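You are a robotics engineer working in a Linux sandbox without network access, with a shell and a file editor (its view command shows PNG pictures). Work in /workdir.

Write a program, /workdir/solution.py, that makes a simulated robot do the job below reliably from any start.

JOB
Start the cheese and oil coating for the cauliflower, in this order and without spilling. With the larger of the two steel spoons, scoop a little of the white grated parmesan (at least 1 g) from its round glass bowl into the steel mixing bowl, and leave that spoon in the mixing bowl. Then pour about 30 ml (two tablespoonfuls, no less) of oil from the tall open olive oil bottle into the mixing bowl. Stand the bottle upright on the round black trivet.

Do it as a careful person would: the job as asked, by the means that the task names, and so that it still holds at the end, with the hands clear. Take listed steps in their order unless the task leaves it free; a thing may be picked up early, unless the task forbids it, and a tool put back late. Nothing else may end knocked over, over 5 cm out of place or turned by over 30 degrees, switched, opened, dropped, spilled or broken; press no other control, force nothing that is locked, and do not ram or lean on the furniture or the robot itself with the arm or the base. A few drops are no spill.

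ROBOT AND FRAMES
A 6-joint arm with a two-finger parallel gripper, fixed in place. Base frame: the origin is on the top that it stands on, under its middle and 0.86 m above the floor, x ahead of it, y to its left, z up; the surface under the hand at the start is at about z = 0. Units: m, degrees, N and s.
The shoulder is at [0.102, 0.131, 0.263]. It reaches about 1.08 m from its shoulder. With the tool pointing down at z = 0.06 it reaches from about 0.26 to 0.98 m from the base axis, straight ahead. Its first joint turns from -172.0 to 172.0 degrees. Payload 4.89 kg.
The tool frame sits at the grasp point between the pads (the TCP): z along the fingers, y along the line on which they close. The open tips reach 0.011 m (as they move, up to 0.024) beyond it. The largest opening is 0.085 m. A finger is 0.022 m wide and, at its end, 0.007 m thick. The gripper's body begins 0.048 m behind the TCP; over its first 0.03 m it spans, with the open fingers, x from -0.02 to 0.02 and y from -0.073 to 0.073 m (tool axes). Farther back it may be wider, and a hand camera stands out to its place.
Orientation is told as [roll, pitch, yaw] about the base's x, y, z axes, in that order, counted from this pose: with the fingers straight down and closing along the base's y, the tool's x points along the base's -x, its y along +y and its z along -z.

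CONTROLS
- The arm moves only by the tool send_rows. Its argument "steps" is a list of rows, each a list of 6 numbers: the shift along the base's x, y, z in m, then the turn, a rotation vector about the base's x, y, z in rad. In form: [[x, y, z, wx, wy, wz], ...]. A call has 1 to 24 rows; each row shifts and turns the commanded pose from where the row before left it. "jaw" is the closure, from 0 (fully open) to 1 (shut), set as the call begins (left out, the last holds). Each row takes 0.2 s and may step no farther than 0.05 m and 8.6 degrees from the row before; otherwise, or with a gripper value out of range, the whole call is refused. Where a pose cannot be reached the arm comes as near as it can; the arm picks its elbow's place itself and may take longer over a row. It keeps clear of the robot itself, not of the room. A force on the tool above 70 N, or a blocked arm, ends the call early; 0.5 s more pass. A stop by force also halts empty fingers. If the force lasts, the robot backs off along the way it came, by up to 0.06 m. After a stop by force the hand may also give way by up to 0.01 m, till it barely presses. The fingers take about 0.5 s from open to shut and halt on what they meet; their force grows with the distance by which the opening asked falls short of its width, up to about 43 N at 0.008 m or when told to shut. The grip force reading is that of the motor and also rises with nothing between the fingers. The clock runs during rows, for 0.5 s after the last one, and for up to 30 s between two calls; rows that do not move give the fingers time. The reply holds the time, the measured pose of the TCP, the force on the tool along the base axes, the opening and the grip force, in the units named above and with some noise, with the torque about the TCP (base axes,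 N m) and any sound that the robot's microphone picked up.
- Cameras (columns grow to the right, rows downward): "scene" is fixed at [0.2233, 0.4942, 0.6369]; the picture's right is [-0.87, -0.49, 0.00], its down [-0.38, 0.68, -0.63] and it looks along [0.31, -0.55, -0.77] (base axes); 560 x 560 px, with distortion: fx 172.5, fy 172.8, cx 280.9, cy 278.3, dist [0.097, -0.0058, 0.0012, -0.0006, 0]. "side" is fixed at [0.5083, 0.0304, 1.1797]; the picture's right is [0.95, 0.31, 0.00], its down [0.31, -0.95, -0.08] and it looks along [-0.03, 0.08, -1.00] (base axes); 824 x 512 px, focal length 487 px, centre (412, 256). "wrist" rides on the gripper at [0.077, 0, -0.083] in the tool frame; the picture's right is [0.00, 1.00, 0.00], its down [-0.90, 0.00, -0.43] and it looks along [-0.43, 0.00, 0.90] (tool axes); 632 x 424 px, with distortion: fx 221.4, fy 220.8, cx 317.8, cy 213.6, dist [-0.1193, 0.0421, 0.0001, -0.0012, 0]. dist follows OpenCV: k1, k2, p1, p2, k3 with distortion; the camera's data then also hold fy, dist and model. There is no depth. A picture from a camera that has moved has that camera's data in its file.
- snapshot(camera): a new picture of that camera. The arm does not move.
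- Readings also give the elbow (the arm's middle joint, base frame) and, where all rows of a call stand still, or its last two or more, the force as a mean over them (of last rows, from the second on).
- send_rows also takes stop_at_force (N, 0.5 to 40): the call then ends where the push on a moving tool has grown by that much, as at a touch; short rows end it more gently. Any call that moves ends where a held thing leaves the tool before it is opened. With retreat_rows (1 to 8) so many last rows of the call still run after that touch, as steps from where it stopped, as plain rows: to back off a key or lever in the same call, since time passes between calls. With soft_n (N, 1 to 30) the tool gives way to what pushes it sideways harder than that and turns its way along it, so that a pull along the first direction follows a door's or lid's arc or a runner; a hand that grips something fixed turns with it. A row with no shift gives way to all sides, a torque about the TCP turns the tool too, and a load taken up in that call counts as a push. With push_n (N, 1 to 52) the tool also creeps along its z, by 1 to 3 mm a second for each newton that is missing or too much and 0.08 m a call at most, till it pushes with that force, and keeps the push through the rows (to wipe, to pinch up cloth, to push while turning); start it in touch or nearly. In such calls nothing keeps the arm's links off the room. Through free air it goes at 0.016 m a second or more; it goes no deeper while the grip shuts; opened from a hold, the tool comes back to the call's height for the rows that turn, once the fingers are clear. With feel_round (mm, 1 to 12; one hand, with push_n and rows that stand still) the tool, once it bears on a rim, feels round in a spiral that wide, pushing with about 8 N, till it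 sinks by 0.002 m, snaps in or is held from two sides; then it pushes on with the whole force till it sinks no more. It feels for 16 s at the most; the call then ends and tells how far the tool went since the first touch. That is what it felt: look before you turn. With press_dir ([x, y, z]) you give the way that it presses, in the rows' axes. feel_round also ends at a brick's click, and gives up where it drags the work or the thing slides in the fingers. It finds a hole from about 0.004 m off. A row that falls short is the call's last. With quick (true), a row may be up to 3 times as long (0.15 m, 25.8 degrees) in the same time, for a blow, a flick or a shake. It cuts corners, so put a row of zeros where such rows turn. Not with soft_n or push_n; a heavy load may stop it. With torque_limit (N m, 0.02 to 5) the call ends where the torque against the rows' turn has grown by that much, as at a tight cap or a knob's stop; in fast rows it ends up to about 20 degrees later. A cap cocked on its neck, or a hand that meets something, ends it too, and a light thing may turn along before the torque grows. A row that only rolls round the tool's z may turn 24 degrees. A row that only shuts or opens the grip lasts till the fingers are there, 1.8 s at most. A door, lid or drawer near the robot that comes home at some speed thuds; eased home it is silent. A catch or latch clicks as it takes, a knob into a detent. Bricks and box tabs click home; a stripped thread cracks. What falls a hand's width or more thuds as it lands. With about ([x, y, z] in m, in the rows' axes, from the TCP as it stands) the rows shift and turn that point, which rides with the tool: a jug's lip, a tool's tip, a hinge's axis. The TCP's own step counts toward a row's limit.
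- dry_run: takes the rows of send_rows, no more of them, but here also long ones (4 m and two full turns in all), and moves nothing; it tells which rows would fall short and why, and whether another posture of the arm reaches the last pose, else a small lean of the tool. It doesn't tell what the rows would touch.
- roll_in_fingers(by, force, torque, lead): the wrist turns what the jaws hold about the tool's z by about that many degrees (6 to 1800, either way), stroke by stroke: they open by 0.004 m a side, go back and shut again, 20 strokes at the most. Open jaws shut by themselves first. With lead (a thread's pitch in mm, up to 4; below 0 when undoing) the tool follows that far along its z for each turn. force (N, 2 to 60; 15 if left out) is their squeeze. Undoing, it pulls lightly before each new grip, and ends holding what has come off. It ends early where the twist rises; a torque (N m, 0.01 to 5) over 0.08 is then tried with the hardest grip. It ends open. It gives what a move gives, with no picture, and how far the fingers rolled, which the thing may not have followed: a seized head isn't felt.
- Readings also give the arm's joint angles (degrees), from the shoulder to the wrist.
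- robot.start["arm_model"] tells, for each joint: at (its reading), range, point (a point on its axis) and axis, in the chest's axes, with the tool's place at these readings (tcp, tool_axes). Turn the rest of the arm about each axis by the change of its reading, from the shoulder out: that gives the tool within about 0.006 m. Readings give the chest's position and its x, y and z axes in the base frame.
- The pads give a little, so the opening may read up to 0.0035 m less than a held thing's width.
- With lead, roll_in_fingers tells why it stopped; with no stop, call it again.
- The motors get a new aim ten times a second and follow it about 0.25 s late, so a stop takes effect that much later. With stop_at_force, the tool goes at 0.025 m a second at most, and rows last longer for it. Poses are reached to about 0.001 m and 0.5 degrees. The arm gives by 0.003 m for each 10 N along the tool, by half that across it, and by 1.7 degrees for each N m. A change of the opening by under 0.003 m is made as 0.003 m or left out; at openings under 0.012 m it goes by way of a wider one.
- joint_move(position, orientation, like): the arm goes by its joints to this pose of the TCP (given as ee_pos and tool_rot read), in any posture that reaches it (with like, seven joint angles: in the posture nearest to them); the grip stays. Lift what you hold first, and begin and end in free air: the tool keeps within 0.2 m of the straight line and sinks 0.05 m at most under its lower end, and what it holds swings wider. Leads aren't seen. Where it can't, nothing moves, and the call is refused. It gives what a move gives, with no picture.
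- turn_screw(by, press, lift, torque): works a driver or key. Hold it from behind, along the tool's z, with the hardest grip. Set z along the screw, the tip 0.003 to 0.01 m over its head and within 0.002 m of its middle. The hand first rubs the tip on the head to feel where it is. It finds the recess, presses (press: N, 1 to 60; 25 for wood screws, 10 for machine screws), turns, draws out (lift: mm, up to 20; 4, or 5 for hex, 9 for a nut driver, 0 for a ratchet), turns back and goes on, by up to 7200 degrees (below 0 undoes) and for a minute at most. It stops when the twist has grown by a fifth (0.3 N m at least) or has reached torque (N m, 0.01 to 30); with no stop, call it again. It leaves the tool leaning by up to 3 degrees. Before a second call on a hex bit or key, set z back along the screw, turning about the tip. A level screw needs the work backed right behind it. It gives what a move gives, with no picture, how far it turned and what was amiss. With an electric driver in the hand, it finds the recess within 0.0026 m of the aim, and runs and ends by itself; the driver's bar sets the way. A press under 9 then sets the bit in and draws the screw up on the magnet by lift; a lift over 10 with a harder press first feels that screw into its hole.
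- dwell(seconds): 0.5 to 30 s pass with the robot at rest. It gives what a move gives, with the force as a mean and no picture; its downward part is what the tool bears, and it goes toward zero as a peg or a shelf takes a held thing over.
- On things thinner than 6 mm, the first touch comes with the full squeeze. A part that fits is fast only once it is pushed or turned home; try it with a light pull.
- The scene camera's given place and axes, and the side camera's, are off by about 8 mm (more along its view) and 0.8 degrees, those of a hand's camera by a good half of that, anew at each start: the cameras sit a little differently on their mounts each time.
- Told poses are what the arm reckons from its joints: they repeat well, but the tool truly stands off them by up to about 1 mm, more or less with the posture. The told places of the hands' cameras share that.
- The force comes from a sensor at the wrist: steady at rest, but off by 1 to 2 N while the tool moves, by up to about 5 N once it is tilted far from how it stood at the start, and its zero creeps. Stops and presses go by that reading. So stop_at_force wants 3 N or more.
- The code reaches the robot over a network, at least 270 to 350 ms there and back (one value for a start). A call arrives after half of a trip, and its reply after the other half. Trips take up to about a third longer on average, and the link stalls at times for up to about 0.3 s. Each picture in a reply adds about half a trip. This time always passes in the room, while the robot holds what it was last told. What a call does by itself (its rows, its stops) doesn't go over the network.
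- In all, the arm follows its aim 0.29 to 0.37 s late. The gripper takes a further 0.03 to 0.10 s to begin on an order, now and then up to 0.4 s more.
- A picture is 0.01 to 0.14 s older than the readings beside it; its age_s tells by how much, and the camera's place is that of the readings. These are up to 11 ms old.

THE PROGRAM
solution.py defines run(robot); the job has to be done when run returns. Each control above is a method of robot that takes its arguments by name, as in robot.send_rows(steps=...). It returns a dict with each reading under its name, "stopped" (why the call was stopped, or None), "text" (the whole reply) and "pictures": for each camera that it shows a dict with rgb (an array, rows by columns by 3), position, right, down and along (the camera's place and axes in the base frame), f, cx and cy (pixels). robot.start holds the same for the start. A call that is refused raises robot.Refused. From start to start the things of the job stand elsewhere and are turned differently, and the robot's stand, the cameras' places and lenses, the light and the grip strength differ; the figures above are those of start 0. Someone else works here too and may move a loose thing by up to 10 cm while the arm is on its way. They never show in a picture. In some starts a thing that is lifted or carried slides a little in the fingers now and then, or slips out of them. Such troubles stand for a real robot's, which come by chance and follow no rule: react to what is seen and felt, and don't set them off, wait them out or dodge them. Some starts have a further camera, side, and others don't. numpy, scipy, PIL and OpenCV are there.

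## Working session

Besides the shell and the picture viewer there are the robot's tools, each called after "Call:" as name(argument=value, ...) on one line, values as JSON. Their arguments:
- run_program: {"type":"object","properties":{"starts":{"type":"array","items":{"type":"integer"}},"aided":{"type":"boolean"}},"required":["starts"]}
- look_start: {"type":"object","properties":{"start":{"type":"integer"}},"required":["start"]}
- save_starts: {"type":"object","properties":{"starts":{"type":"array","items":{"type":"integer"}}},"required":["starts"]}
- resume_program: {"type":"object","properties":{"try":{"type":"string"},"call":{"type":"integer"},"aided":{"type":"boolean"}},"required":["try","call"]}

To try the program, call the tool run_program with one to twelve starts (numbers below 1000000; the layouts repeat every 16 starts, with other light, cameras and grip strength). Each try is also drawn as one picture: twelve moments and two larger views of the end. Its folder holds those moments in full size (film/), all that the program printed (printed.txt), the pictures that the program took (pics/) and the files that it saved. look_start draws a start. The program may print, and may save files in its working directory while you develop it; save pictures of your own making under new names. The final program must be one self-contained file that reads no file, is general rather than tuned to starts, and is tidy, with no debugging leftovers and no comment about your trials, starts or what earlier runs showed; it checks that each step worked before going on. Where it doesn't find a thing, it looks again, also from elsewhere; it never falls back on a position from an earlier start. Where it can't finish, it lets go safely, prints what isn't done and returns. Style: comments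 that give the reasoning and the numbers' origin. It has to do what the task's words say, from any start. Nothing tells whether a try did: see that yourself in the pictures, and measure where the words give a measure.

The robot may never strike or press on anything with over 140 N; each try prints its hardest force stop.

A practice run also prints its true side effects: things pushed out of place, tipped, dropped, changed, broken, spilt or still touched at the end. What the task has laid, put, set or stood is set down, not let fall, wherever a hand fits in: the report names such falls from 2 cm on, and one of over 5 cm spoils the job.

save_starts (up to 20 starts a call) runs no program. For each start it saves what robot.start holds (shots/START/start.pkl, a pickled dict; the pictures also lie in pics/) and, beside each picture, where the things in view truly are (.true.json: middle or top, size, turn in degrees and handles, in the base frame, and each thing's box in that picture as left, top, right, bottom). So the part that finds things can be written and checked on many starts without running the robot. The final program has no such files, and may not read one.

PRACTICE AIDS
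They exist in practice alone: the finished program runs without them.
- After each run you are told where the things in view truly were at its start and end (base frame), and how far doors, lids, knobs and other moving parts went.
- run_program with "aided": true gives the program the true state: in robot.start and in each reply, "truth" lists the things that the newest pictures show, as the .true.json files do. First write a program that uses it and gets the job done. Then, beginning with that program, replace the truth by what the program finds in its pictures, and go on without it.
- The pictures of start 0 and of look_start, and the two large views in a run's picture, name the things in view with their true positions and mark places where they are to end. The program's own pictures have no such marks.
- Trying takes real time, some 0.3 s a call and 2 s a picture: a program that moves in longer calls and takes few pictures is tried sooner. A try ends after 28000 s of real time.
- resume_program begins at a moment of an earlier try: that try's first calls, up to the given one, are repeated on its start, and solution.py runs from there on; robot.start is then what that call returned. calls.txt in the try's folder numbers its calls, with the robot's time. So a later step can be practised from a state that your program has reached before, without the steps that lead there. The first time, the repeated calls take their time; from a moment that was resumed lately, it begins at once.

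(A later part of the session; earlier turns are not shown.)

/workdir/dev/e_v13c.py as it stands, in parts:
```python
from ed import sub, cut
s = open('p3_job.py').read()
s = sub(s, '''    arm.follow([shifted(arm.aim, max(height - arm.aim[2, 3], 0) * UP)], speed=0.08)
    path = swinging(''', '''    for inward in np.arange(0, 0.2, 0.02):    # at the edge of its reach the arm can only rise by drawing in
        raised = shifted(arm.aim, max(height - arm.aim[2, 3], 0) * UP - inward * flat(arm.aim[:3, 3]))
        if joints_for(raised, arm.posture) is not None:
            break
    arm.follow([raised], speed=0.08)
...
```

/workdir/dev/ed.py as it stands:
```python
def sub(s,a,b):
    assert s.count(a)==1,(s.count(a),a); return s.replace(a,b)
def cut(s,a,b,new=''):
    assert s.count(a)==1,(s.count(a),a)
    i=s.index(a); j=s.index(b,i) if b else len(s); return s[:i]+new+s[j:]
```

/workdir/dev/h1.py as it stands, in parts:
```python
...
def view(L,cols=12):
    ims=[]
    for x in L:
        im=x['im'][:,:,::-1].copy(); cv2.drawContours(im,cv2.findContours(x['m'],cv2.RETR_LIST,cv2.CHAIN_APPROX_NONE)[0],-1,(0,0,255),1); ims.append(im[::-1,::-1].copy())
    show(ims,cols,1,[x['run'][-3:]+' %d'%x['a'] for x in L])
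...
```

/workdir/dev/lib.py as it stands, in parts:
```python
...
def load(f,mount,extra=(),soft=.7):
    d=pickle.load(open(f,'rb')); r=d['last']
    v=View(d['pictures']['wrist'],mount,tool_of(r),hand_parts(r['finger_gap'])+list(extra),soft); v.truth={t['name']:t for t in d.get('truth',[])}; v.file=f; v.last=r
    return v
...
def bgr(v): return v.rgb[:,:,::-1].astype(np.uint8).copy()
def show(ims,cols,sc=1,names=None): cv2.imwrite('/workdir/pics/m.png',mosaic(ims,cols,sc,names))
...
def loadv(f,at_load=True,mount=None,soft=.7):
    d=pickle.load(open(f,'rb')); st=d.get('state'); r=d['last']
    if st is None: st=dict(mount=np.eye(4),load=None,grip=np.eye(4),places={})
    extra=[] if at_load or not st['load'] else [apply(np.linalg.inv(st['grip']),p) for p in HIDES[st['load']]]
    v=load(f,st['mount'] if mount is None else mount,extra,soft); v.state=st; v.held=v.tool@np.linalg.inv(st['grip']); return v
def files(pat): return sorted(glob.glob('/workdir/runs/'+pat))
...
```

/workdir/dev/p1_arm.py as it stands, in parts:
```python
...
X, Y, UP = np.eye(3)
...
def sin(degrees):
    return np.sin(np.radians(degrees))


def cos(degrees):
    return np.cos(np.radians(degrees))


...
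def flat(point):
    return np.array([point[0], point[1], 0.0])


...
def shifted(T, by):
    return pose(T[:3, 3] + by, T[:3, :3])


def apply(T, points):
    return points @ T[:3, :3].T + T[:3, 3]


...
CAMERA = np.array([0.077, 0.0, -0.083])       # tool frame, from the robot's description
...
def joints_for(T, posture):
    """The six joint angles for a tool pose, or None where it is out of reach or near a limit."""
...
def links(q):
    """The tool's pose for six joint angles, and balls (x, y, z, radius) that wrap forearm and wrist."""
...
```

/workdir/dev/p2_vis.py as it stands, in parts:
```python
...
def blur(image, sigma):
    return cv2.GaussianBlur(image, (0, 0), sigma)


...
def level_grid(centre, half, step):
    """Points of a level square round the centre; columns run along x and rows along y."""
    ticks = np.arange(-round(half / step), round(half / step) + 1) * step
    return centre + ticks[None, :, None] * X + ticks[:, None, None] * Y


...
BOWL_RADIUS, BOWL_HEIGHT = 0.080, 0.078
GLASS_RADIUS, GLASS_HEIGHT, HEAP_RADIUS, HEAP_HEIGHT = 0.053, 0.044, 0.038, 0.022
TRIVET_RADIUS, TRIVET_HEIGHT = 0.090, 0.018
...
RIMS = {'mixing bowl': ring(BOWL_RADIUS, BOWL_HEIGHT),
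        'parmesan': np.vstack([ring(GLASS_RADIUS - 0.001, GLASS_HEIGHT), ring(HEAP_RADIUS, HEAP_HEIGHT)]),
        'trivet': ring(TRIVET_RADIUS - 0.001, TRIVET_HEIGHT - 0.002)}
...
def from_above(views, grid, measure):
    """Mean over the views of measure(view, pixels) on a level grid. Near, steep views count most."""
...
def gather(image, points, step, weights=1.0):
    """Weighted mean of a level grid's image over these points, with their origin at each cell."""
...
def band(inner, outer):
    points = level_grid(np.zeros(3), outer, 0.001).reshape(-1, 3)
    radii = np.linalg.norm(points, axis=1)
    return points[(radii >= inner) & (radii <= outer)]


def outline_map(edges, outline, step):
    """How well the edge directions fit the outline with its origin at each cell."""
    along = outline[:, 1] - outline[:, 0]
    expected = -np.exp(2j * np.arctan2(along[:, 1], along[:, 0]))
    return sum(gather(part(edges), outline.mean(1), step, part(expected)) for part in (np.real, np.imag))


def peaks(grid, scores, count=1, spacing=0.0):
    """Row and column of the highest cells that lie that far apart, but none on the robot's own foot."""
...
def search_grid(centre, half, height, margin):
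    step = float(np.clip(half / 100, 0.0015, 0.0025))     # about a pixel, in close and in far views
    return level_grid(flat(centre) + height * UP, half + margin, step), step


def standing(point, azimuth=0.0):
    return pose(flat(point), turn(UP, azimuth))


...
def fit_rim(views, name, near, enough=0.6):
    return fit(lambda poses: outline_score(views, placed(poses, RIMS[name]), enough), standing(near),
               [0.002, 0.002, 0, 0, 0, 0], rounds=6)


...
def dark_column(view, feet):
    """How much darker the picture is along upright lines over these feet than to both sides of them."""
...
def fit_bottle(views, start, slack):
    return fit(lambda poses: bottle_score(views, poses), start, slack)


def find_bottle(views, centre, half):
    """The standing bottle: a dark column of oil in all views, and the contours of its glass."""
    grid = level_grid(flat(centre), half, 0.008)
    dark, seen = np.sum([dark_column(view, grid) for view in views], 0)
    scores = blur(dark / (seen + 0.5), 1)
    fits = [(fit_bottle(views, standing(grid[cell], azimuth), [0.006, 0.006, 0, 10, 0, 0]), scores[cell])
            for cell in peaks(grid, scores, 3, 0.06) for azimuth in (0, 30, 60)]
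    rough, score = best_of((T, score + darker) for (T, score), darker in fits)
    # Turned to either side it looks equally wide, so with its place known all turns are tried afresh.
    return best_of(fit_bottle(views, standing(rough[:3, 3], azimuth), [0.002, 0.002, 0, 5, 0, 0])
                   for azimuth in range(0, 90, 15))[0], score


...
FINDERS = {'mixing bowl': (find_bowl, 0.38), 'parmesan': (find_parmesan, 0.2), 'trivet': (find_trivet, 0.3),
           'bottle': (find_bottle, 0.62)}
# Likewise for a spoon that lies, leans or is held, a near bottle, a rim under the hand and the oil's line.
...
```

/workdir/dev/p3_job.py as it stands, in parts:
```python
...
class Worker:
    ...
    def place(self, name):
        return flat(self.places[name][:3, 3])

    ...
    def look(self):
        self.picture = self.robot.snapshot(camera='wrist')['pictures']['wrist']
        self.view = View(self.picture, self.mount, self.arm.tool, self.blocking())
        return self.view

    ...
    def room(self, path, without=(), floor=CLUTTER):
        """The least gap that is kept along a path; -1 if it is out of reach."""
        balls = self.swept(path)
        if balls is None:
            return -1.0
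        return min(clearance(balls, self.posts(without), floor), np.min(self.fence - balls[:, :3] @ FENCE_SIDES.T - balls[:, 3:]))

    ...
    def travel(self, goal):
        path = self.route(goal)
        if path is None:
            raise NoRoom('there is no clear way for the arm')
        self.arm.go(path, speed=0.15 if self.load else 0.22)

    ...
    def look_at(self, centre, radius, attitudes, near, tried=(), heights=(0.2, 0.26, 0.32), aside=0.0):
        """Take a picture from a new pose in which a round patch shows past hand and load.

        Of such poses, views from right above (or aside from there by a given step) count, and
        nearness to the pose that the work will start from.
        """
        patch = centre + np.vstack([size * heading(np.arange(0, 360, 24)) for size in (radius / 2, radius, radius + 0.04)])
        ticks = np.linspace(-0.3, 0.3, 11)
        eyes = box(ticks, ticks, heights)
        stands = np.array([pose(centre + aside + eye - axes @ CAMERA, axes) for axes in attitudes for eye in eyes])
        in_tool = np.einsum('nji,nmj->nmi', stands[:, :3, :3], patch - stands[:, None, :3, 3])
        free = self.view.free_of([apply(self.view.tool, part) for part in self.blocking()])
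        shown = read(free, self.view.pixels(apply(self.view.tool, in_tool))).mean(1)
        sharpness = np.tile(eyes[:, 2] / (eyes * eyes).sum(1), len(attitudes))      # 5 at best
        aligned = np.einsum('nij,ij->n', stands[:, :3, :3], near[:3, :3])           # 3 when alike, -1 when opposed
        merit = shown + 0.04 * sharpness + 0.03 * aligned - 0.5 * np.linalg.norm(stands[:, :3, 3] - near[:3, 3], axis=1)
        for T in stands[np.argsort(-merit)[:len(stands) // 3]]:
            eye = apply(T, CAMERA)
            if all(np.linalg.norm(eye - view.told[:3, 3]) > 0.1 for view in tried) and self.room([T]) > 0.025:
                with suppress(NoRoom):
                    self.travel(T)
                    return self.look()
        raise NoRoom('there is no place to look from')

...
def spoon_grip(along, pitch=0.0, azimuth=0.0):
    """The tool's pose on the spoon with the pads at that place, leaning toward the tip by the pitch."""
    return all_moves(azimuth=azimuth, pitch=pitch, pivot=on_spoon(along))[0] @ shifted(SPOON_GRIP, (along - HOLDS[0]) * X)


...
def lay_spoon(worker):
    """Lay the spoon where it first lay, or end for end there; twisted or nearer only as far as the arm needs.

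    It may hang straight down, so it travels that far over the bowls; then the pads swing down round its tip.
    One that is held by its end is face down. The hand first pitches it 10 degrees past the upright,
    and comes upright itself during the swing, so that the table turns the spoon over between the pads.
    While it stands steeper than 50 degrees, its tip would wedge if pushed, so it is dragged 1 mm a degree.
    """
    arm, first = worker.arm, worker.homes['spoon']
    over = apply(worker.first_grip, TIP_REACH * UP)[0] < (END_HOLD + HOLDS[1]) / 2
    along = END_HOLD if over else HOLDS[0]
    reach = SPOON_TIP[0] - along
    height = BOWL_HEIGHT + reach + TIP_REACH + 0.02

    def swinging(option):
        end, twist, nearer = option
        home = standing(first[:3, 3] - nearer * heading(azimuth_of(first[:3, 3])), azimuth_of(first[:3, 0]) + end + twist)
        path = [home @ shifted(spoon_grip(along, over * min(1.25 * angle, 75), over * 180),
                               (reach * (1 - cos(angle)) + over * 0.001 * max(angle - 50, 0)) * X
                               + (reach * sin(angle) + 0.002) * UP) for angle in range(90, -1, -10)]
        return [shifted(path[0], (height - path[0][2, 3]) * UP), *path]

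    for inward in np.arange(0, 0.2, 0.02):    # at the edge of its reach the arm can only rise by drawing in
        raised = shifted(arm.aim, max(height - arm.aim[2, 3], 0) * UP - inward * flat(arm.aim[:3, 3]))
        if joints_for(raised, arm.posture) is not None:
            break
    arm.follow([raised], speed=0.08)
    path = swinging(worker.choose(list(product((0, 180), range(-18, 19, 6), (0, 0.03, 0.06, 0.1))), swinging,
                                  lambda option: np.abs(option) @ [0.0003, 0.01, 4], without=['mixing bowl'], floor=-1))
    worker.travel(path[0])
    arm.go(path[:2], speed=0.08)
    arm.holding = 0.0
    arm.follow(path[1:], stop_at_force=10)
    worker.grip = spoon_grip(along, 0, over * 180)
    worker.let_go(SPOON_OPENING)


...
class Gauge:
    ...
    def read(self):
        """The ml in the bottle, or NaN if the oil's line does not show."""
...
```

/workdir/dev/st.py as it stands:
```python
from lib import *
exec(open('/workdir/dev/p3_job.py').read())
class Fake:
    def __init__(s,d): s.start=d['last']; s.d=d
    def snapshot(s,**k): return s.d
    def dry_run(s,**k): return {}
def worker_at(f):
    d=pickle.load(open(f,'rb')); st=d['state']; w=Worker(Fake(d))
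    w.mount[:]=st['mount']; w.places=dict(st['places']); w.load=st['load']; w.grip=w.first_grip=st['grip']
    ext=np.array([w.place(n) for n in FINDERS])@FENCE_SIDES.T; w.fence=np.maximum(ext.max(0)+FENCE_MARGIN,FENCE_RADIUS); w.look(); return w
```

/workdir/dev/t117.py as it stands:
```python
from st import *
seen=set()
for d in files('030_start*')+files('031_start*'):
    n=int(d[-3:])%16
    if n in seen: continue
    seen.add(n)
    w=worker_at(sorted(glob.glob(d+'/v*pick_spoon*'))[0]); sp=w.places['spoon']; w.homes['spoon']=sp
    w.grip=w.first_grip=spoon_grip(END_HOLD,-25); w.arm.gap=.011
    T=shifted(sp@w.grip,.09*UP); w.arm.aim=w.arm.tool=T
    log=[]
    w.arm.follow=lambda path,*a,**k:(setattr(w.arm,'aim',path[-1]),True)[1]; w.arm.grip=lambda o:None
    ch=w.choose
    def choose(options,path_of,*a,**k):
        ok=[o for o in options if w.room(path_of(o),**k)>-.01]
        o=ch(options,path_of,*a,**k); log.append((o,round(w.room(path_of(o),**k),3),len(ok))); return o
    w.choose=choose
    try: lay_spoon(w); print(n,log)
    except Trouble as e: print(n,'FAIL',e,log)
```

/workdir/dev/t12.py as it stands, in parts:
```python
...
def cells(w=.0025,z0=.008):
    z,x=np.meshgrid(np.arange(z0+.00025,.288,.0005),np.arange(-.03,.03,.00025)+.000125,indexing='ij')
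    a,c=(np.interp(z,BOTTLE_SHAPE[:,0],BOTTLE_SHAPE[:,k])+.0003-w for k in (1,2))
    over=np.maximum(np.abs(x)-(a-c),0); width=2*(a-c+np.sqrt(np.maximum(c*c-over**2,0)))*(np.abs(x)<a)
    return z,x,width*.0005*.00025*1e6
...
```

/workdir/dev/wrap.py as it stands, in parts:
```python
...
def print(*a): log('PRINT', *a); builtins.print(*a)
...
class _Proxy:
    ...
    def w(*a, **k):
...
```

View /workdir/pics/m.png

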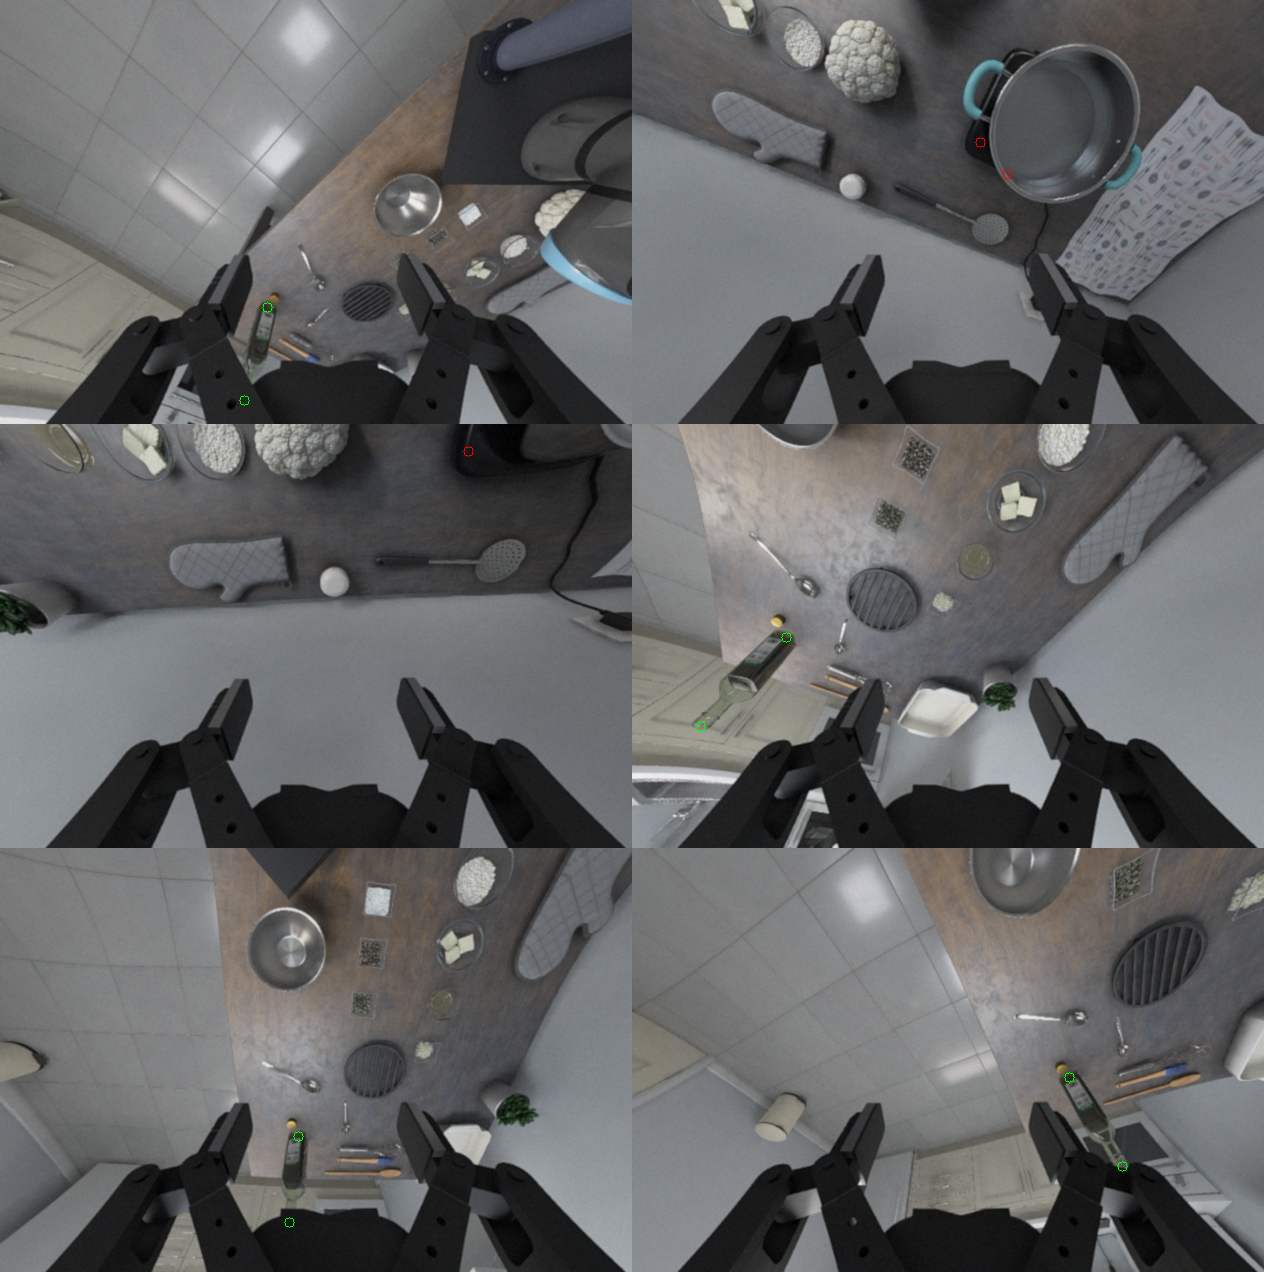

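```bash
cd /workdir/dev; cat > t123.py <<'E'
from lib import *
cv2.setNumThreads(1)
part=int(sys.argv[1])
ds=[d for d in files('02[03679]_start*')+files('03[015]_start*') if len(glob.glob(d+'/v*survey*'))>=7][part::2]
for d in ds:
    later=sorted(glob.glob(d+'/v*search_spoon*'))
    if not later: continue
    st=loadv(later[0]).state; m=st['mount']; pl={k:flat(T[:3,3]) for k,T in st['places'].items()}
    if d.endswith('394'): pl['bottle']=np.array([.637,-.677,0])
    vs=[loadv(f,mount=m) for f in sorted(glob.glob(d+'/v*survey*'))[:7]]
    C,H=np.array([.62,0,0]),.85
    grid=level_grid(C,H,.008)
    dark,seen=np.sum([dark_column(v,grid) for v in vs],0); out=[]
    for prior in (.5,1.5,3):
        sc=blur(dark/(seen+prior),1); cells=list(peaks(grid,sc,10,.06)); dist=[np.linalg.norm(grid[c]-pl['bottle']) for c in cells]
        k=int(np.argmin(dist)); out.append('%d/%2.0f'%(k,1000*dist[k]))
    out.append('seen %.1f'%seen[cells[k]])
    g,step=search_grid(C,H,BOWL_HEIGHT,BOWL_RADIUS); s=outline_map(from_above(vs,g,edge_direction),RIMS['mixing bowl'],step)
    def tf(hits,name):
        t=[(i,sc) for i,(T,sc) in enumerate(hits) if np.linalg.norm(flat(T[:3,3])-pl[name])<.03]; f=[sc for T,sc in hits if np.linalg.norm(flat(T[:3,3])-pl[name])>=.03]
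        return '%s %d %.2f %.2f'%(name[:4],t[0][0] if t else -1,t[0][1] if t else 0,max(f))
    out.append(tf([fit_rim(vs,'mixing bowl',g[c]) for c in peaks(g,s,4,.03)],'mixing bowl'))
    g,step=search_grid(C,H,HEAP_HEIGHT,GLASS_RADIUS); white=from_above(vs,g,whiteness)
    heap=gather(white,band(.6*HEAP_RADIUS,.9*HEAP_RADIUS),step)-gather(white,band(.044,.055),step)
    out.append(tf([(lambda r:(r[0],r[1]*heap[c]))(fit_rim(vs,'parmesan',g[c])) for c in peaks(g,heap,6,.04)],'parmesan'))
    g,step=search_grid(C,H,TRIVET_HEIGHT-.002,TRIVET_RADIUS); e=from_above(vs,g,edge_direction)
    ribs=np.hypot(*(gather(p(e),band(0,.07),step) for p in (np.real,np.imag))); s=outline_map(e,RIMS['trivet'],step)+np.minimum(ribs,.4)
    out.append(tf([(standing(g[c]),s[c]) for c in peaks(g,s,3,.06)],'trivet'))
    print(d[-3:],*out,flush=True)
E
(timeout 500 python3 t123.py 0 > /tmp/a0.txt &  timeout 500 python3 t123.py 1 > /tmp/a1.txt; wait); cat /tmp/a0.txt /tmp/a1.txt | wc -l; cat /tmp/a?.txt | awk '{split($2,a,"/");split($3,b,"/");split($4,c,"/"); A[a[1]]++;B[b[1]]++;C[c[1]]++} END{for(k=0;k<10;k++) print k,A[k],B[k],C[k]}'; cat /tmp/a?.txt | sort -k6 -n | head -4;  cat /tmp/a?.txt | awk '{print $9-$10,$0}' | sort -n | head -3; cat /tmp/a?.txt | awk '{print $13/$14,$0}' | sort -n | head -4; cat /tmp/a?.txt | awk '{print $17-$18,$0}' | sort -n | head -3; cat /tmp/a?.txt | awk '$8>0||$12>1||$16>0'
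```

```text
90
0 86 69 78
1 2 7 7
2  3 3
3  1 1
4 1 2 
5 1  
6  1 1
7  3 
8  1 
9  3 
256 0/ 7 0/12 0/12 seen 2.2 mixi 0 0.57 0.33 parm 0 0.42 0.21 triv 0 1.22 0.68
260 0/ 8 0/15 0/15 seen 3.7 mixi 0 0.58 0.30 parm 0 0.42 0.22 triv 0 1.21 0.66
267 0/ 6 0/ 6 0/ 6 seen 2.0 mixi 0 0.54 0.26 parm 0 0.38 0.13 triv 0 1.18 0.53
293 0/ 7 0/16 0/16 seen 3.0 mixi 0 0.55 0.29 parm 0 0.41 0.22 triv 0 1.19 0.69
-0.58 260 0/ 8 0/15 0/15 seen 3.7 mixi 0 0.58 0.30 parm 0 0.42 0.22 triv 0 1.21 0.66
-0.57 256 0/ 7 0/12 0/12 seen 2.2 mixi 0 0.57 0.33 parm 0 0.42 0.21 triv 0 1.22 0.68
-0.56 399 0/ 4 0/12 0/12 seen 3.3 mixi 0 0.56 0.31 parm 0 0.42 0.23 triv 0 1.19 0.68
0 256 0/ 7 0/12 0/12 seen 2.2 mixi 0 0.57 0.33 parm 0 0.42 0.21 triv 0 1.22 0.68
0 260 0/ 8 0/15 0/15 seen 3.7 mixi 0 0.58 0.30 parm 0 0.42 0.22 triv 0 1.21 0.66
1.78261 292 0/19 0/19 0/19 seen 4.7 mixi 0 0.55 0.30 parm 0 0.41 0.23 triv 0 1.18 0.69
1.8 266 0/24 1/28 1/28 seen 3.1 mixi 0 0.52 0.21 parm 0 0.36 0.20 triv 0 1.15 0.60
-1.22 256 0/ 7 0/12 0/12 seen 2.2 mixi 0 0.57 0.33 parm 0 0.42 0.21 triv 0 1.22 0.68
-1.21 260 0/ 8 0/15 0/15 seen 3.7 mixi 0 0.58 0.30 parm 0 0.42 0.22 triv 0 1.21 0.66
-1.19 293 0/ 7 0/16 0/16 seen 3.0 mixi 0 0.55 0.29 parm 0 0.41 0.22 triv 0 1.19 0.69
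256 0/ 7 0/12 0/12 seen 2.2 mixi 0 0.57 0.33 parm 0 0.42 0.21 triv 0 1.22 0.68
260 0/ 8 0/15 0/15 seen 3.7 mixi 0 0.58 0.30 parm 0 0.42 0.22 triv 0 1.21 0.66
294 0/ 9 0/ 9 0/ 9 seen 2.8 mixi 0 0.53 0.29 parm 0 0.38 0.19 triv 0 1.18 0.68
334 0/ 7 0/ 7 0/25 seen 2.0 mixi 0 0.51 0.23 parm 0 0.34 0.12 triv 0 1.12 0.54
390 0/ 9 0/ 9 0/ 9 seen 3.4 mixi 0 0.56 0.31 parm 0 0.43 0.22 triv 0 1.20 0.69
267 0/ 6 0/ 6 0/ 6 seen 2.0 mixi 0 0.54 0.26 parm 0 0.38 0.13 triv 0 1.18 0.53
293 0/ 7 0/16 0/16 seen 3.0 mixi 0 0.55 0.29 parm 0 0.41 0.22 triv 0 1.19 0.69
335 0/ 4 0/ 4 0/12 seen 2.8 mixi 0 0.53 0.31 parm 0 0.39 0.24 triv 0 1.17 0.72
367 0/ 2 0/ 2 0/20 seen 3.1 mixi 0 0.52 0.30 parm 0 0.39 0.22 triv 0 1.19 0.70
391 0/ 9 0/ 9 0/ 9 seen 3.0 mixi 0 0.58 0.26 parm 0 0.38 0.13 triv 0 1.21 0.61
399 0/ 4 0/12 0/12 seen 3.3 mixi 0 0.56 0.31 parm 0 0.42 0.23 triv 0 1.19 0.68
awk: cmd. line:1: (FILENAME=- FNR=8) fatal: division by zero attempted
```

```bash
cd /workdir/dev; python3 - <<'E'
rows=[l.split() for f in ('/tmp/a0.txt','/tmp/a1.txt') for l in open(f)]
for r in rows:
    if not r[1].startswith('0/') or int(r[1].split('/')[1] or 0)>25 if r[1][-1]!='/' else False: print(' '.join(r)[:50])
import re
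for name in ('mixi','parm','triv'):
    v=[(r[0],int(r[r.index(name)+1]),float(r[r.index(name)+2]),float(r[r.index(name)+3])) for r in rows]
    print(name,'ranks',sorted(x[1] for x in v)[-4:],'min true',sorted(x[2] for x in v)[:3],'max false',sorted(x[3] for x in v)[-3:],'ratio',sorted((round(x[2]/x[3],2),x[0]) for x in v)[:3])
E
```

```text
262 0/28 0/28 0/28 seen 3.1 mixi 0 0.56 0.28 parm 
264 5/26 1/26 1/33 seen 1.5 mixi 0 0.57 0.22 parm 
302 0/28 0/28 0/28 seen 2.0 mixi 0 0.57 0.27 parm 
342 0/27 0/27 0/27 seen 3.0 mixi 0 0.56 0.30 parm 
344 0/26 0/26 0/26 seen 2.3 mixi 0 0.59 0.27 parm 
358 0/28 0/28 0/28 seen 4.0 mixi 0 0.53 0.34 parm 
366 0/29 1/24 1/24 seen 2.2 mixi 0 0.52 0.29 parm 
368 0/26 1/25 1/25 seen 2.5 mixi 0 0.57 0.30 parm 
370 1/32 2/30 6/29 seen 1.1 mixi 0 0.56 0.22 parm 
374 0/26 0/26 0/26 seen 4.5 mixi 0 0.59 0.29 parm 
392 0/31 0/31 0/31 seen 1.7 mixi 0 0.57 0.27 parm 
394 4/23 0/23 0/23 seen 3.8 mixi 0 0.52 0.32 parm 
257 0/29 0/29 0/29 seen 3.0 mixi -1 0.00 0.52 parm
265 0/28 0/28 0/28 seen 2.7 mixi 0 0.52 0.43 parm 
295 0/26 1/29 1/29 seen 2.0 mixi 0 0.52 0.26 parm 
297 0/26 0/26 0/26 seen 3.8 mixi 0 0.53 0.37 parm 
299 0/26 0/26 0/26 seen 3.0 mixi 0 0.56 0.24 parm 
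329 1/31 3/21 3/21 seen 1.5 mixi 0 0.53 0.24 parm 
337 0/28 0/28 0/28 seen 4.0 mixi 0 0.54 0.25 parm 
345 0/29 0/29 0/36 seen 3.8 mixi 0 0.53 0.25 parm 
359 0/29 0/29 0/29 seen 3.7 mixi 0 0.52 0.32 parm 
361 0/27 0/27 2/24 seen 2.6 mixi 0 0.57 0.25 parm 
369 0/27 0/27 0/27 seen 3.2 mixi 0 0.52 0.19 parm 
371 0/28 0/28 0/28 seen 3.0 mixi 0 0.58 0.33 parm 
377 0/28 0/28 0/28 seen 4.0 mixi 0 0.52 0.29 parm 
379 0/30 0/30 0/30 seen 1.8 mixi 0 0.52 0.24 parm 
387 0/29 0/29 2/30 seen 2.3 mixi 0 0.58 0.28 parm 
393 0/30 0/30 0/30 seen 3.0 mixi 0 0.54 0.25 parm 
395 0/30 1/27 1/27 seen 2.3 mixi 0 0.56 0.25 parm 
mixi ranks [0, 0, 0, 0] min true [0.0, 0.5, 0.5] max false [0.37, 0.43, 0.52] ratio [(0.0, '257'), (1.21, '265'), (1.43, '297')]
parm ranks [0, 0, 0, 0] min true [0.33, 0.34, 0.34] max false [0.24, 0.25, 0.25] ratio [(1.52, '324'), (1.63, '335'), (1.63, '396')]
triv ranks [0, 0, 0, 0] min true [1.08, 1.09, 1.1] max false [0.71, 0.72, 0.72] ratio [(1.61, '380'), (1.62, '335'), (1.63, '373')]
```

```bash
cd /workdir/dev; grep -h " find_bottle" ../runs/02[3-9]_*/log.txt ../runs/03*_*/log.txt | awk '{print $2}' | sort -n | head -12 | tr '\n' ' '; echo; cat > t124.py <<'E'
from lib import *
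cv2.setNumThreads(1)
for n in sys.argv[1:]:
    d=[d for d in files('0*_start'+n) if len(glob.glob(d+'/v*survey*'))>=7][-1]
    st=loadv(sorted(glob.glob(d+'/v*search_spoon*'))[0]).state; m=st['mount']; p=flat(st['places']['bottle'][:3,3])
    if n=='394': p=np.array([.637,-.677,0])
    vs=[loadv(f,mount=m) for f in sorted(glob.glob(d+'/v*survey*'))[:7]]
    grid=level_grid(np.array([.62,0,0]),.85,.008)
    dark,seen=np.sum([dark_column(v,grid) for v in vs],0); sc=blur(dark/(seen+.5),1)
    hits=[(*fit_bottle(vs,standing(grid[c],a),[.006,.006,0,10,0,0]),sc[c],a) for c in peaks(grid,sc,10,.06) for a in (0,45)]
    t=[(round(float(s),2),round(float(k),2),a) for T,s,k,a in hits if np.linalg.norm(T[:3,3]-p)<.012]
    f=sorted([(round(float(s+k),2),round(float(s),2),int(1000*np.linalg.norm(T[:3,3]-p))) for T,s,k,a in hits if np.linalg.norm(T[:3,3]-p)>=.012])[::-1]
    print(n,'true',t,'false',f[:2],'far',[x for x in f if x[2]>100][:1],'maxcontour',max(x[1] for x in f if x[2]>100),flush=True)
E
(python3 t124.py 264 370 394 329 392 379 334 366 368 295 > /tmp/a0.txt &  python3 t124.py 395 361 387 382 383 385 386 388 389 391 > /tmp/a1.txt; wait); cat /tmp/a?.txt
```

```text
0.80 0.82 0.82 0.83 0.83 0.85 0.86 0.86 0.87 0.87 0.88 0.88 
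264 true [(0.61, 0.38, 45), (0.69, 0.27, 0), (0.69, 0.27, 45)] false [(0.96, 0.58, 13), (0.71, 0.39, 1015)] far [(0.71, 0.39, 1015)] maxcontour 0.39
370 true [(0.63, 0.47, 45), (0.64, 0.36, 0), (0.64, 0.36, 45)] false [(0.99, 0.51, 15), (0.76, 0.46, 111)] far [(0.76, 0.46, 111)] maxcontour 0.46
394 true [(0.59, 0.35, 0), (0.6, 0.35, 45)] false [(0.76, 0.38, 17), (0.73, 0.35, 18)] far [(0.63, 0.23, 1237)] maxcontour 0.27
329 true [(0.67, 0.44, 45), (0.61, 0.36, 0), (0.68, 0.36, 45)] false [(0.9, 0.45, 30), (0.49, 0.23, 90)] far [(0.49, 0.14, 568)] maxcontour 0.16
392 true [(0.62, 0.37, 0), (0.62, 0.37, 45)] false [(0.93, 0.48, 12), (0.93, 0.48, 12)] far [(0.73, 0.41, 1015)] maxcontour 0.41
379 true [(0.61, 0.46, 0), (0.61, 0.46, 45), (0.6, 0.4, 0), (0.61, 0.4, 45)] false [(0.8, 0.41, 1280), (0.75, 0.36, 1268)] far [(0.8, 0.41, 1280)] maxcontour 0.41
334 true [(0.53, 0.48, 0), (0.53, 0.48, 45)] false [(0.76, 0.32, 51), (0.76, 0.32, 50)] far [(0.64, 0.24, 1234)] maxcontour 0.24
366 true [(0.68, 0.5, 0), (0.66, 0.5, 45), (0.66, 0.47, 0), (0.64, 0.47, 45)] false [(0.63, 0.33, 77), (0.61, 0.22, 1222)] far [(0.61, 0.22, 1222)] maxcontour 0.22
368 true [(0.55, 0.49, 0), (0.55, 0.49, 45), (0.51, 0.45, 0)] false [(0.81, 0.36, 20), (0.76, 0.4, 879)] far [(0.76, 0.4, 879)] maxcontour 0.4
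295 true [(0.59, 0.5, 0), (0.56, 0.5, 45)] false [(0.94, 0.53, 91), (0.94, 0.53, 81)] far [(0.81, 0.47, 143)] maxcontour 0.47
395 true [(0.58, 0.5, 0), (0.61, 0.5, 45), (0.61, 0.45, 0), (0.61, 0.45, 45)] false [(0.71, 0.32, 1264), (0.61, 0.22, 1265)] far [(0.71, 0.32, 1264)] maxcontour 0.32
361 true [(0.57, 0.49, 0), (0.65, 0.49, 45), (0.46, 0.39, 0), (0.63, 0.39, 45)] false [(0.55, 0.25, 61), (0.47, 0.11, 552)] far [(0.47, 0.11, 552)] maxcontour 0.11
387 true [(0.63, 0.42, 0), (0.61, 0.3, 0), (0.61, 0.3, 45)] false [(0.89, 0.47, 14), (0.71, 0.44, 1005)] far [(0.71, 0.44, 1005)] maxcontour 0.44
382 true [(0.61, 0.48, 0), (0.61, 0.48, 45)] false [(0.88, 0.47, 18), (0.82, 0.41, 25)] far [(0.57, 0.2, 1222)] maxcontour 0.2
383 true [(0.51, 0.5, 0), (0.51, 0.5, 45)] false [(0.67, 0.32, 798), (0.6, 0.26, 787)] far [(0.67, 0.32, 798)] maxcontour 0.32
385 true [(0.61, 0.5, 0), (0.61, 0.5, 45), (0.46, 0.27, 0), (0.61, 0.27, 45)] false [(0.65, 0.25, 1258), (0.64, 0.3, 1179)] far [(0.65, 0.25, 1258)] maxcontour 0.3
386 true [(0.54, 0.51, 0), (0.54, 0.51, 45), (0.48, 0.41, 45)] false [(0.78, 0.37, 15), (0.56, 0.22, 61)] far [(0.55, 0.3, 118)] maxcontour 0.3
388 true [(0.55, 0.5, 0), (0.55, 0.5, 45)] false [(0.68, 0.32, 782), (0.68, 0.31, 41)] far [(0.68, 0.32, 782)] maxcontour 0.32
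389 true [(0.46, 0.5, 0), (0.46, 0.5, 45)] false [(0.72, 0.37, 792), (0.63, 0.28, 786)] far [(0.72, 0.37, 792)] maxcontour 0.37
391 true [(0.55, 0.51, 0), (0.55, 0.51, 45)] false [(0.66, 0.27, 48), (0.64, 0.25, 48)] far [(0.6, 0.38, 1272)] maxcontour 0.38
```

```bash
cd /workdir/runs; for f in 02[4-9]_*/log.txt 03[01]_*/log.txt; do awk -v f=$f '/DRY/{n++; next} /^#/{if(n>5) print n, f, $2, $3, $4; n=0}' $f; done | sort -n | tail -20; awk '/DRY/{n++; next} /^#/{if(n>5) printf "%d ", n; n=0}' 035_start394/log.txt
```

```text
6 024_start305/log.txt travel send_8 t=116.1
8 027_start337/log.txt travel send_13 t=141.7
8 030_start381/log.txt travel send_14 t=122.1
9 030_start380/log.txt travel send_7 t=347.4
12 027_start342/log.txt still_holds send_5 t=186.1
12 029_start362/log.txt travel send_11 t=119.9
21 030_start380/log.txt travel send_7 t=227.6
36 030_start380/log.txt travel send_8 t=309.9
32 69 10 24 1305 1883 6 
```

```bash
cd /workdir/dev; python3 - <<'E'
import sys
from lib import *
d=files('035_start395')[0]
fs=[f for f in sorted(glob.glob(d+'/v*pkl')) if 'lay_spoon' in f or '_send2' in f or 'grasp' in f]
for f in sorted(glob.glob(d+'/v*pkl'))[1:]:
    p=pickle.load(open(f,'rb'))
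    print(f.split('/')[-1][:20],[(t['name'][:6],t['centre'][:2],t['yaw']) for t in p.get('truth',[]) if t['name'] in('seasoning dish',)])
show([bgr(loadv(f)) for f in fs],2,0.9)
E
grep -n "^CLUTTER\|^WRAPS\|^HIDES" -B1 -A3 p1_arm.py p2_vis.py | cut -c1-170; sed -n '/^def links/,/^class Arm/p' p1_arm.py
```

```text
v001___init__-_init2 []
v003_survey-_run_mod []
v006_survey-_run_mod []
v009_survey-_run_mod []
v012_survey-_run_mod []
v015_survey-_run_mod []
v018_survey-_run_mod []
v021_survey-_run_mod []
v025_search_spoon-ad [('season', [0.707, -0.38], -46.0)]
v028_search_spoon-ad [('season', [0.707, -0.38], -46.0)]
v031_search_spoon-ad [('season', [0.707, -0.38], -46.0)]
v035_grasp_spoon-add [('season', [0.707, -0.38], -46.0)]
v044__send2-lay_spoo [('season', [0.72, -0.386], -59.0)]
v046__send2-lay_spoo [('season', [0.704, -0.431], -54.0)]
v052_search_spoon-ad [('season', [0.704, -0.431], -54.0)]
v056_search_spoon-ad [('season', [0.704, -0.431], -54.0)]
v059_search_spoon-ad [('season', [0.704, -0.431], -54.0)]
v063_grasp_spoon-<ge [('season', [0.704, -0.431], -54.0)]
v067_pick_spoon-add_ [('season', [0.704, -0.431], -53.0)]
p1_arm.py-119-TIP_REACH = 0.024                             # nearly shut finger tips beyond the TCP
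p1_arm.py:120:CLUTTER = 0.05                                # dishes and utensils on the table are lower than this
p1_arm.py-121-
p1_arm.py-122-
p1_arm.py-123-def joints_for(T, posture):
--
p2_vis.py-235-# What each thing blocks of the picture when it is held (convex parts), and balls that wrap it.
p2_vis.py:236:HIDES = {'spoon': [box((-0.095, 0.035), (-0.007, 0.007), (0, 0.016)), SPOON_BOWL[::3, 0] * [1.05, 1.15, 1.3]],
p2_vis.py-237-         'bottle': [bottle_section(np.array(heights)[:, None], np.radians(np.arange(15, 360, 30))).reshape(-1, 3)
p2_vis.py-238-                    for heights in ((0.0, 0.19, 0.202, 0.228), (0.228, BOTTLE_HEIGHT))]}
p2_vis.py:239:WRAPS = {'spoon': np.array([[*on_spoon(along), 0.012 if along < 0.04 else 0.02]
p2_vis.py-240-                            for along in (-0.088, -0.06, -0.035, -0.01, 0.02, 0.05, 0.078)]),
p2_vis.py-241-         'bottle': np.array([[0, 0, height, radius] for height, radius in (
p2_vis.py-242-             (0.025, 0.04), (0.07, 0.04), (0.11, 0.04), (0.15, 0.04), (0.19, 0.036), (0.225, 0.022), (0.255, 0.017),
def links(q):
    """The tool's pose for six joint angles, and balls (x, y, z, radius) that wrap forearm and wrist."""
    ahead, left = heading(q[0]), heading(q[0] + 90)
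    elbow = SHOULDER + UPPER_ARM * (sin(q[1]) * ahead + cos(q[1]) * UP)
    end = elbow + FOREARM * (sin(q[1] + q[2]) * ahead + cos(q[1] + q[2]) * UP)
    swing = q[1] + q[2] - q[3] + 90
    drop = sin(swing) * ahead + cos(swing) * UP
    z = sin(q[4]) * (cos(swing) * ahead - sin(swing) * UP) + cos(q[4]) * left
    x = -cos(q[5]) * drop + sin(q[5]) * np.cross(drop, z)
    knee = end + WRIST_SIDE * left
    wrist = knee + WRIST_DROP * drop
    # The housings are 0.08 m thick and their caps stand 0.06 m beyond the axes' crossings.
    centres = [end + share * (elbow - end) for share in (0.15, 0.3, 0.5)]
    centres += [end - 0.025 * left, end + 0.06 * left, knee - 0.025 * drop, knee + 0.04 * drop]
    centres += [wrist + along * z for along in (-0.025, 0.03, 0.08, 0.125)]
    return (pose(wrist + HAND * z, np.column_stack([x, np.cross(z, x), z])),
            np.column_stack([centres, np.full(len(centres), 0.05)]))


def swing(A, B, posture):
    """The tool's path when all joints turn evenly; it cannot wind up a joint or cross the base."""
    start, goal = joints_for(A, posture), joints_for(B, posture)
    if start is None or goal is None:
        return [A, B]
    count = 2 + int(np.abs(goal - start).max() / 5)
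    return [A] + [links(q)[0] for q in np.linspace(start, goal, count)[1:-1]] + [B]


def hand_balls(opening):
    """Balls in the tool frame that wrap palm, knuckles, pads and camera."""
    wide = 0.030 + 0.3 * opening              # the knuckles reach 0.073 m when fully open
    fingers = [[0, side * y, z, radius] for side in (-1, 1) for y, z, radius in ((wide, -0.04, 0.022), (opening / 2, 0.005, 0.02))]
    return np.array(fingers + [[0, 0, -0.082, 0.042], [*CAMERA, 0.026], [0.045, 0, -0.105, 0.025]])


def clearance(balls, posts, floor=CLUTTER):
    """Least gap between balls and the floor height or upright cylinders (x, y, radius, height)."""
    gap = np.min(balls[:, 2] - balls[:, 3]) - floor
    for x, y, radius, height in posts:
        aside = np.maximum(np.hypot(balls[:, 0] - x, balls[:, 1] - y) - radius, 0)
        gap = min(gap, np.min(np.hypot(aside, np.maximum(balls[:, 2] - height, 0)) - balls[:, 3]))
    return gap


def carried(T, balls):
    return np.column_stack([apply(T, balls[:, :3]), balls[:, 3]])


class Arm:
```

View /workdir/pics/m.png

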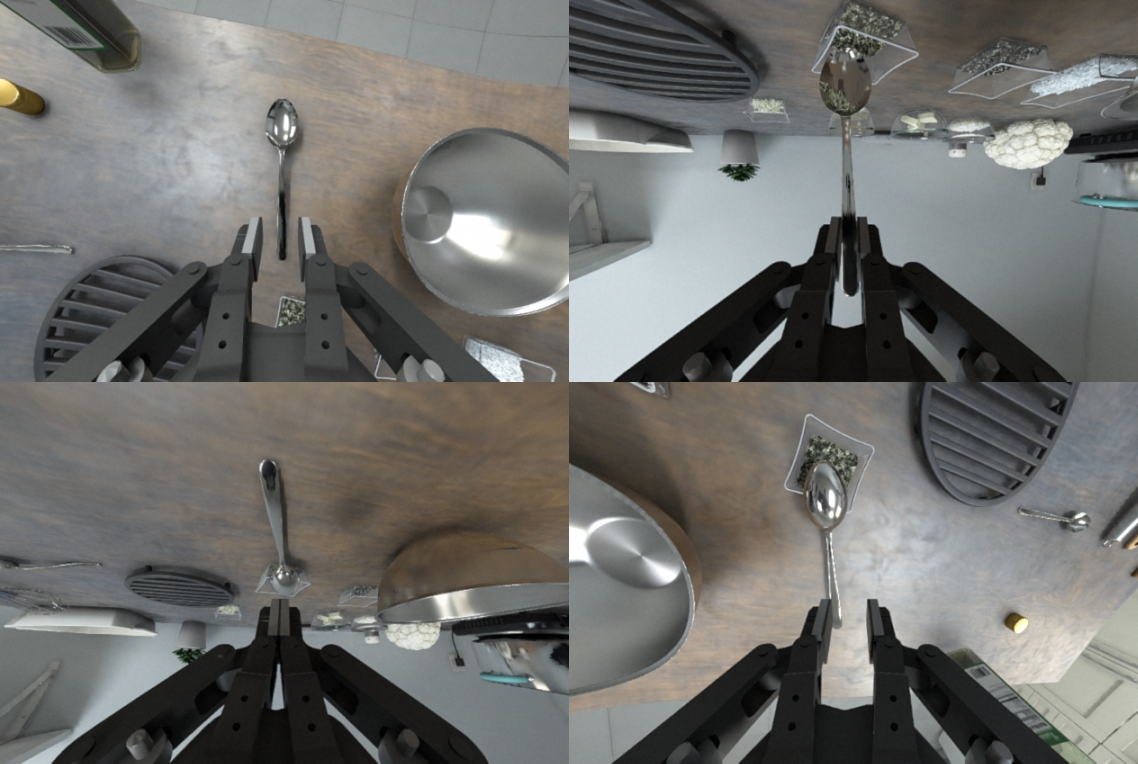

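```bash
cd /workdir/dev; PYTHONPATH=. python3 - <<'E'
from ed import *
s=open('p3_job.py').read()
s=cut(s,"        path = [home @ shifted(spoon_grip(along, over * min(1.25","    for inward in np.arange","""        path = []
        for angle in range(80 if over else 90, -1, -10):
            ahead = reach * (1 - cos(angle)) + over * 0.001 * (max(angle, 50) - 75)
            path.append(home @ shifted(spoon_grip(along, over * min(1.25 * angle, 75), over * 180),
                                       ahead * X + (reach * sin(angle) + 0.002) * UP))
        return [shifted(path[0], (height - path[0][2, 3]) * UP), shifted(path[0], 0.01 * UP), *path]

""")
s=sub(s,"""so it is dragged 1 mm a degree.
""","""so it is dragged 1 mm a degree,
    within the spoon's own place. The wrist is low then, so it has to clear the mixing bowl as well.
""")
s=sub(s,"""                                  lambda option: np.abs(option) @ [0.0003, 0.01, 4], without=['mixing bowl'], floor=-1))
""","""                                  lambda option: np.abs(option) @ [0.0003, 0.01, 4],
                                  without=[] if over else ['mixing bowl'], floor=-1))
""")
s=sub(s,"""        for T in stands[np.argsort(-merit)[:len(stands) // 3]]:
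            eye = apply(T, CAMERA)
            if all(np.linalg.norm(eye - view.told[:3, 3]) > 0.1 for view in tried) and self.room([T]) > 0.025:
                with suppress(NoRoom):
                    self.travel(T)
                    return self.look()
""","""        usable = (T for T in stands[np.argsort(-merit)[:len(stands) // 3]]
                  if all(np.linalg.norm(apply(T, CAMERA) - view.told[:3, 3]) > 0.1 for view in tried) and self.room([T]) > 0.025)
        for T in islice(usable, 40):          # ruling out a way takes about a second
            with suppress(NoRoom):
                self.travel(T)
                return self.look()
""")
open('p3_job.py','w').write(s)
s=open('p2_vis.py').read()
s=sub(s,"for cell in peaks(grid, scores, 3, 0.06) for azimuth in (0, 30, 60)]","for cell in peaks(grid, scores, 10, 0.06) for azimuth in (0, 45)]")
s=sub(s,'''"""The standing bottle: a dark column of oil in all views, and the contours of its glass."""''','''"""The standing bottle: a dark column of oil in all views, and the contours of its glass.

    Black things that few views show can look as dark, so ten places are tried for the contours.
    """''')
s=sub(s,"(find_bottle, 0.62)","(find_bottle, 0.75)")
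open('p2_vis.py','w').write(s)
s=open('p1_arm.py').read()
s=sub(s,"from itertools import product","from itertools import islice, product")
open('p1_arm.py','w').write(s)
E
sed -n '/^def lay_spoon/,/^def bring_over/p' p3_job.py; grep -n "^FINDERS" -B3 p2_vis.py
python3 - <<'E'
s=open('t117.py').read()
s=s.replace("log.append((o,round(w.room(path_of(o),**k),3),len(ok)))","log.append((o,round(float(w.room(path_of(o),**k)),3),len(ok),'lowest link %.3f'%min((links(joints_for(T,w.arm.posture))[1][:,2]-.05).min() for T in path_of(o))))")
open('t117.py','w').write(s)
E
python3 t117.py
```

```text
def lay_spoon(worker):
    """Lay the spoon where it first lay, or end for end there; twisted or nearer only as far as the arm needs.

    It may hang straight down, so it travels that far over the bowls; then the pads swing down round its tip.
    One that is held by its end is face down. The hand first pitches it 10 degrees past the upright,
    and comes upright itself during the swing, so that the table turns the spoon over between the pads.
    While it stands steeper than 50 degrees, its tip would wedge if pushed, so it is dragged 1 mm a degree,
    within the spoon's own place. The wrist is low then, so it has to clear the mixing bowl as well.
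    """
    arm, first = worker.arm, worker.homes['spoon']
    over = apply(worker.first_grip, TIP_REACH * UP)[0] < (END_HOLD + HOLDS[1]) / 2
    along = END_HOLD if over else HOLDS[0]
    reach = SPOON_TIP[0] - along
    height = BOWL_HEIGHT + reach + TIP_REACH + 0.02

    def swinging(option):
        end, twist, nearer = option
        home = standing(first[:3, 3] - nearer * heading(azimuth_of(first[:3, 3])), azimuth_of(first[:3, 0]) + end + twist)
        path = []
        for angle in range(80 if over else 90, -1, -10):
            ahead = reach * (1 - cos(angle)) + over * 0.001 * (max(angle, 50) - 75)
            path.append(home @ shifted(spoon_grip(along, over * min(1.25 * angle, 75), over * 180),
                                       ahead * X + (reach * sin(angle) + 0.002) * UP))
        return [shifted(path[0], (height - path[0][2, 3]) * UP), shifted(path[0], 0.01 * UP), *path]

    for inward in np.arange(0, 0.2, 0.02):    # at the edge of its reach the arm can only rise by drawing in
        raised = shifted(arm.aim, max(height - arm.aim[2, 3], 0) * UP - inward * flat(arm.aim[:3, 3]))
        if joints_for(raised, arm.posture) is not None:
            break
    arm.follow([raised], speed=0.08)
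    path = swinging(worker.choose(list(product((0, 180), range(-18, 19, 6), (0, 0.03, 0.06, 0.1))), swinging,
                                  lambda option: np.abs(option) @ [0.0003, 0.01, 4],
                                  without=[] if over else ['mixing bowl'], floor=-1))
    worker.travel(path[0])
    arm.go(path[:2], speed=0.08)
    arm.holding = 0.0
    arm.follow(path[1:], stop_at_force=10)
    worker.grip = spoon_grip(along, 0, over * 180)
    worker.let_go(SPOON_OPENING)


def bring_over(worker, bowl, keys, veers, pitches, cost):
608-
609-
610-# Each finder with the score that it must reach: about two thirds of what the true thing gets.
611:FINDERS = {'mixing bowl': (find_bowl, 0.38), 'parmesan': (find_parmesan, 0.2), 'trivet': (find_trivet, 0.3),
2 [((0, 0, 0), 0.019, 28, 'lowest link 0.075')]
3 [((180, -6, 0), 0.046, 16, 'lowest link 0.095')]
4 [((180, 0, 0), 0.033, 15, 'lowest link 0.074')]
5 [((0, 6, 0), 0.081, 13, 'lowest link 0.095')]
6 [((0, 0, 0), 0.073, 33, 'lowest link 0.095')]
7 [((0, 0, 0), 0.049, 28, 'lowest link 0.081')]
8 [((0, 0, 0), 0.042, 11, 'lowest link 0.095')]
9 [((0, 0, 0), 0.012, 9, 'lowest link 0.067')]
10 [((180, 6, 0), 0.006, 35, 'lowest link 0.095')]
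11 [((180, 0, 0), 0.064, 24, 'lowest link 0.095')]
12 [((0, 0, 0), 0.023, 24, 'lowest link 0.068')]
13 [((0, 6, 0), 0.037, 19, 'lowest link 0.095')]
14 [((180, 0, 0), 0.001, 13, 'lowest link 0.066')]
15 [((180, 0, 0), 0.002, 11, 'lowest link 0.095')]
0 [((0, 6, 0), -0.006, 7, 'lowest link 0.095')]
1 [((0, -18, 0), -0.003, 1, 'lowest link 0.066')]Traceback (most recent call last):
  File "<stdin>", line 42, in <module>
  File "/workdir/dev/ed.py", line 2, in sub
    assert s.count(a)==1,(s.count(a),a); return s.replace(a,b)
           ^^^^^^^^^^^^^
AssertionError: (0, 'from itertools import product')
```

```bash
cd /workdir/dev; sed -n 1,10p p1_arm.py; grep -n "itertools" p*_*.py | grep -v _v[0-9]
```

```text
from contextlib import suppress
from copy import copy
from itertools import combinations, product

import cv2
import numpy as np
from scipy.ndimage import gaussian_filter1d, maximum_filter1d
from scipy.optimize import least_squares
from scipy.spatial.transform import Rotation

p1_arm.py:3:from itertools import combinations, product
```

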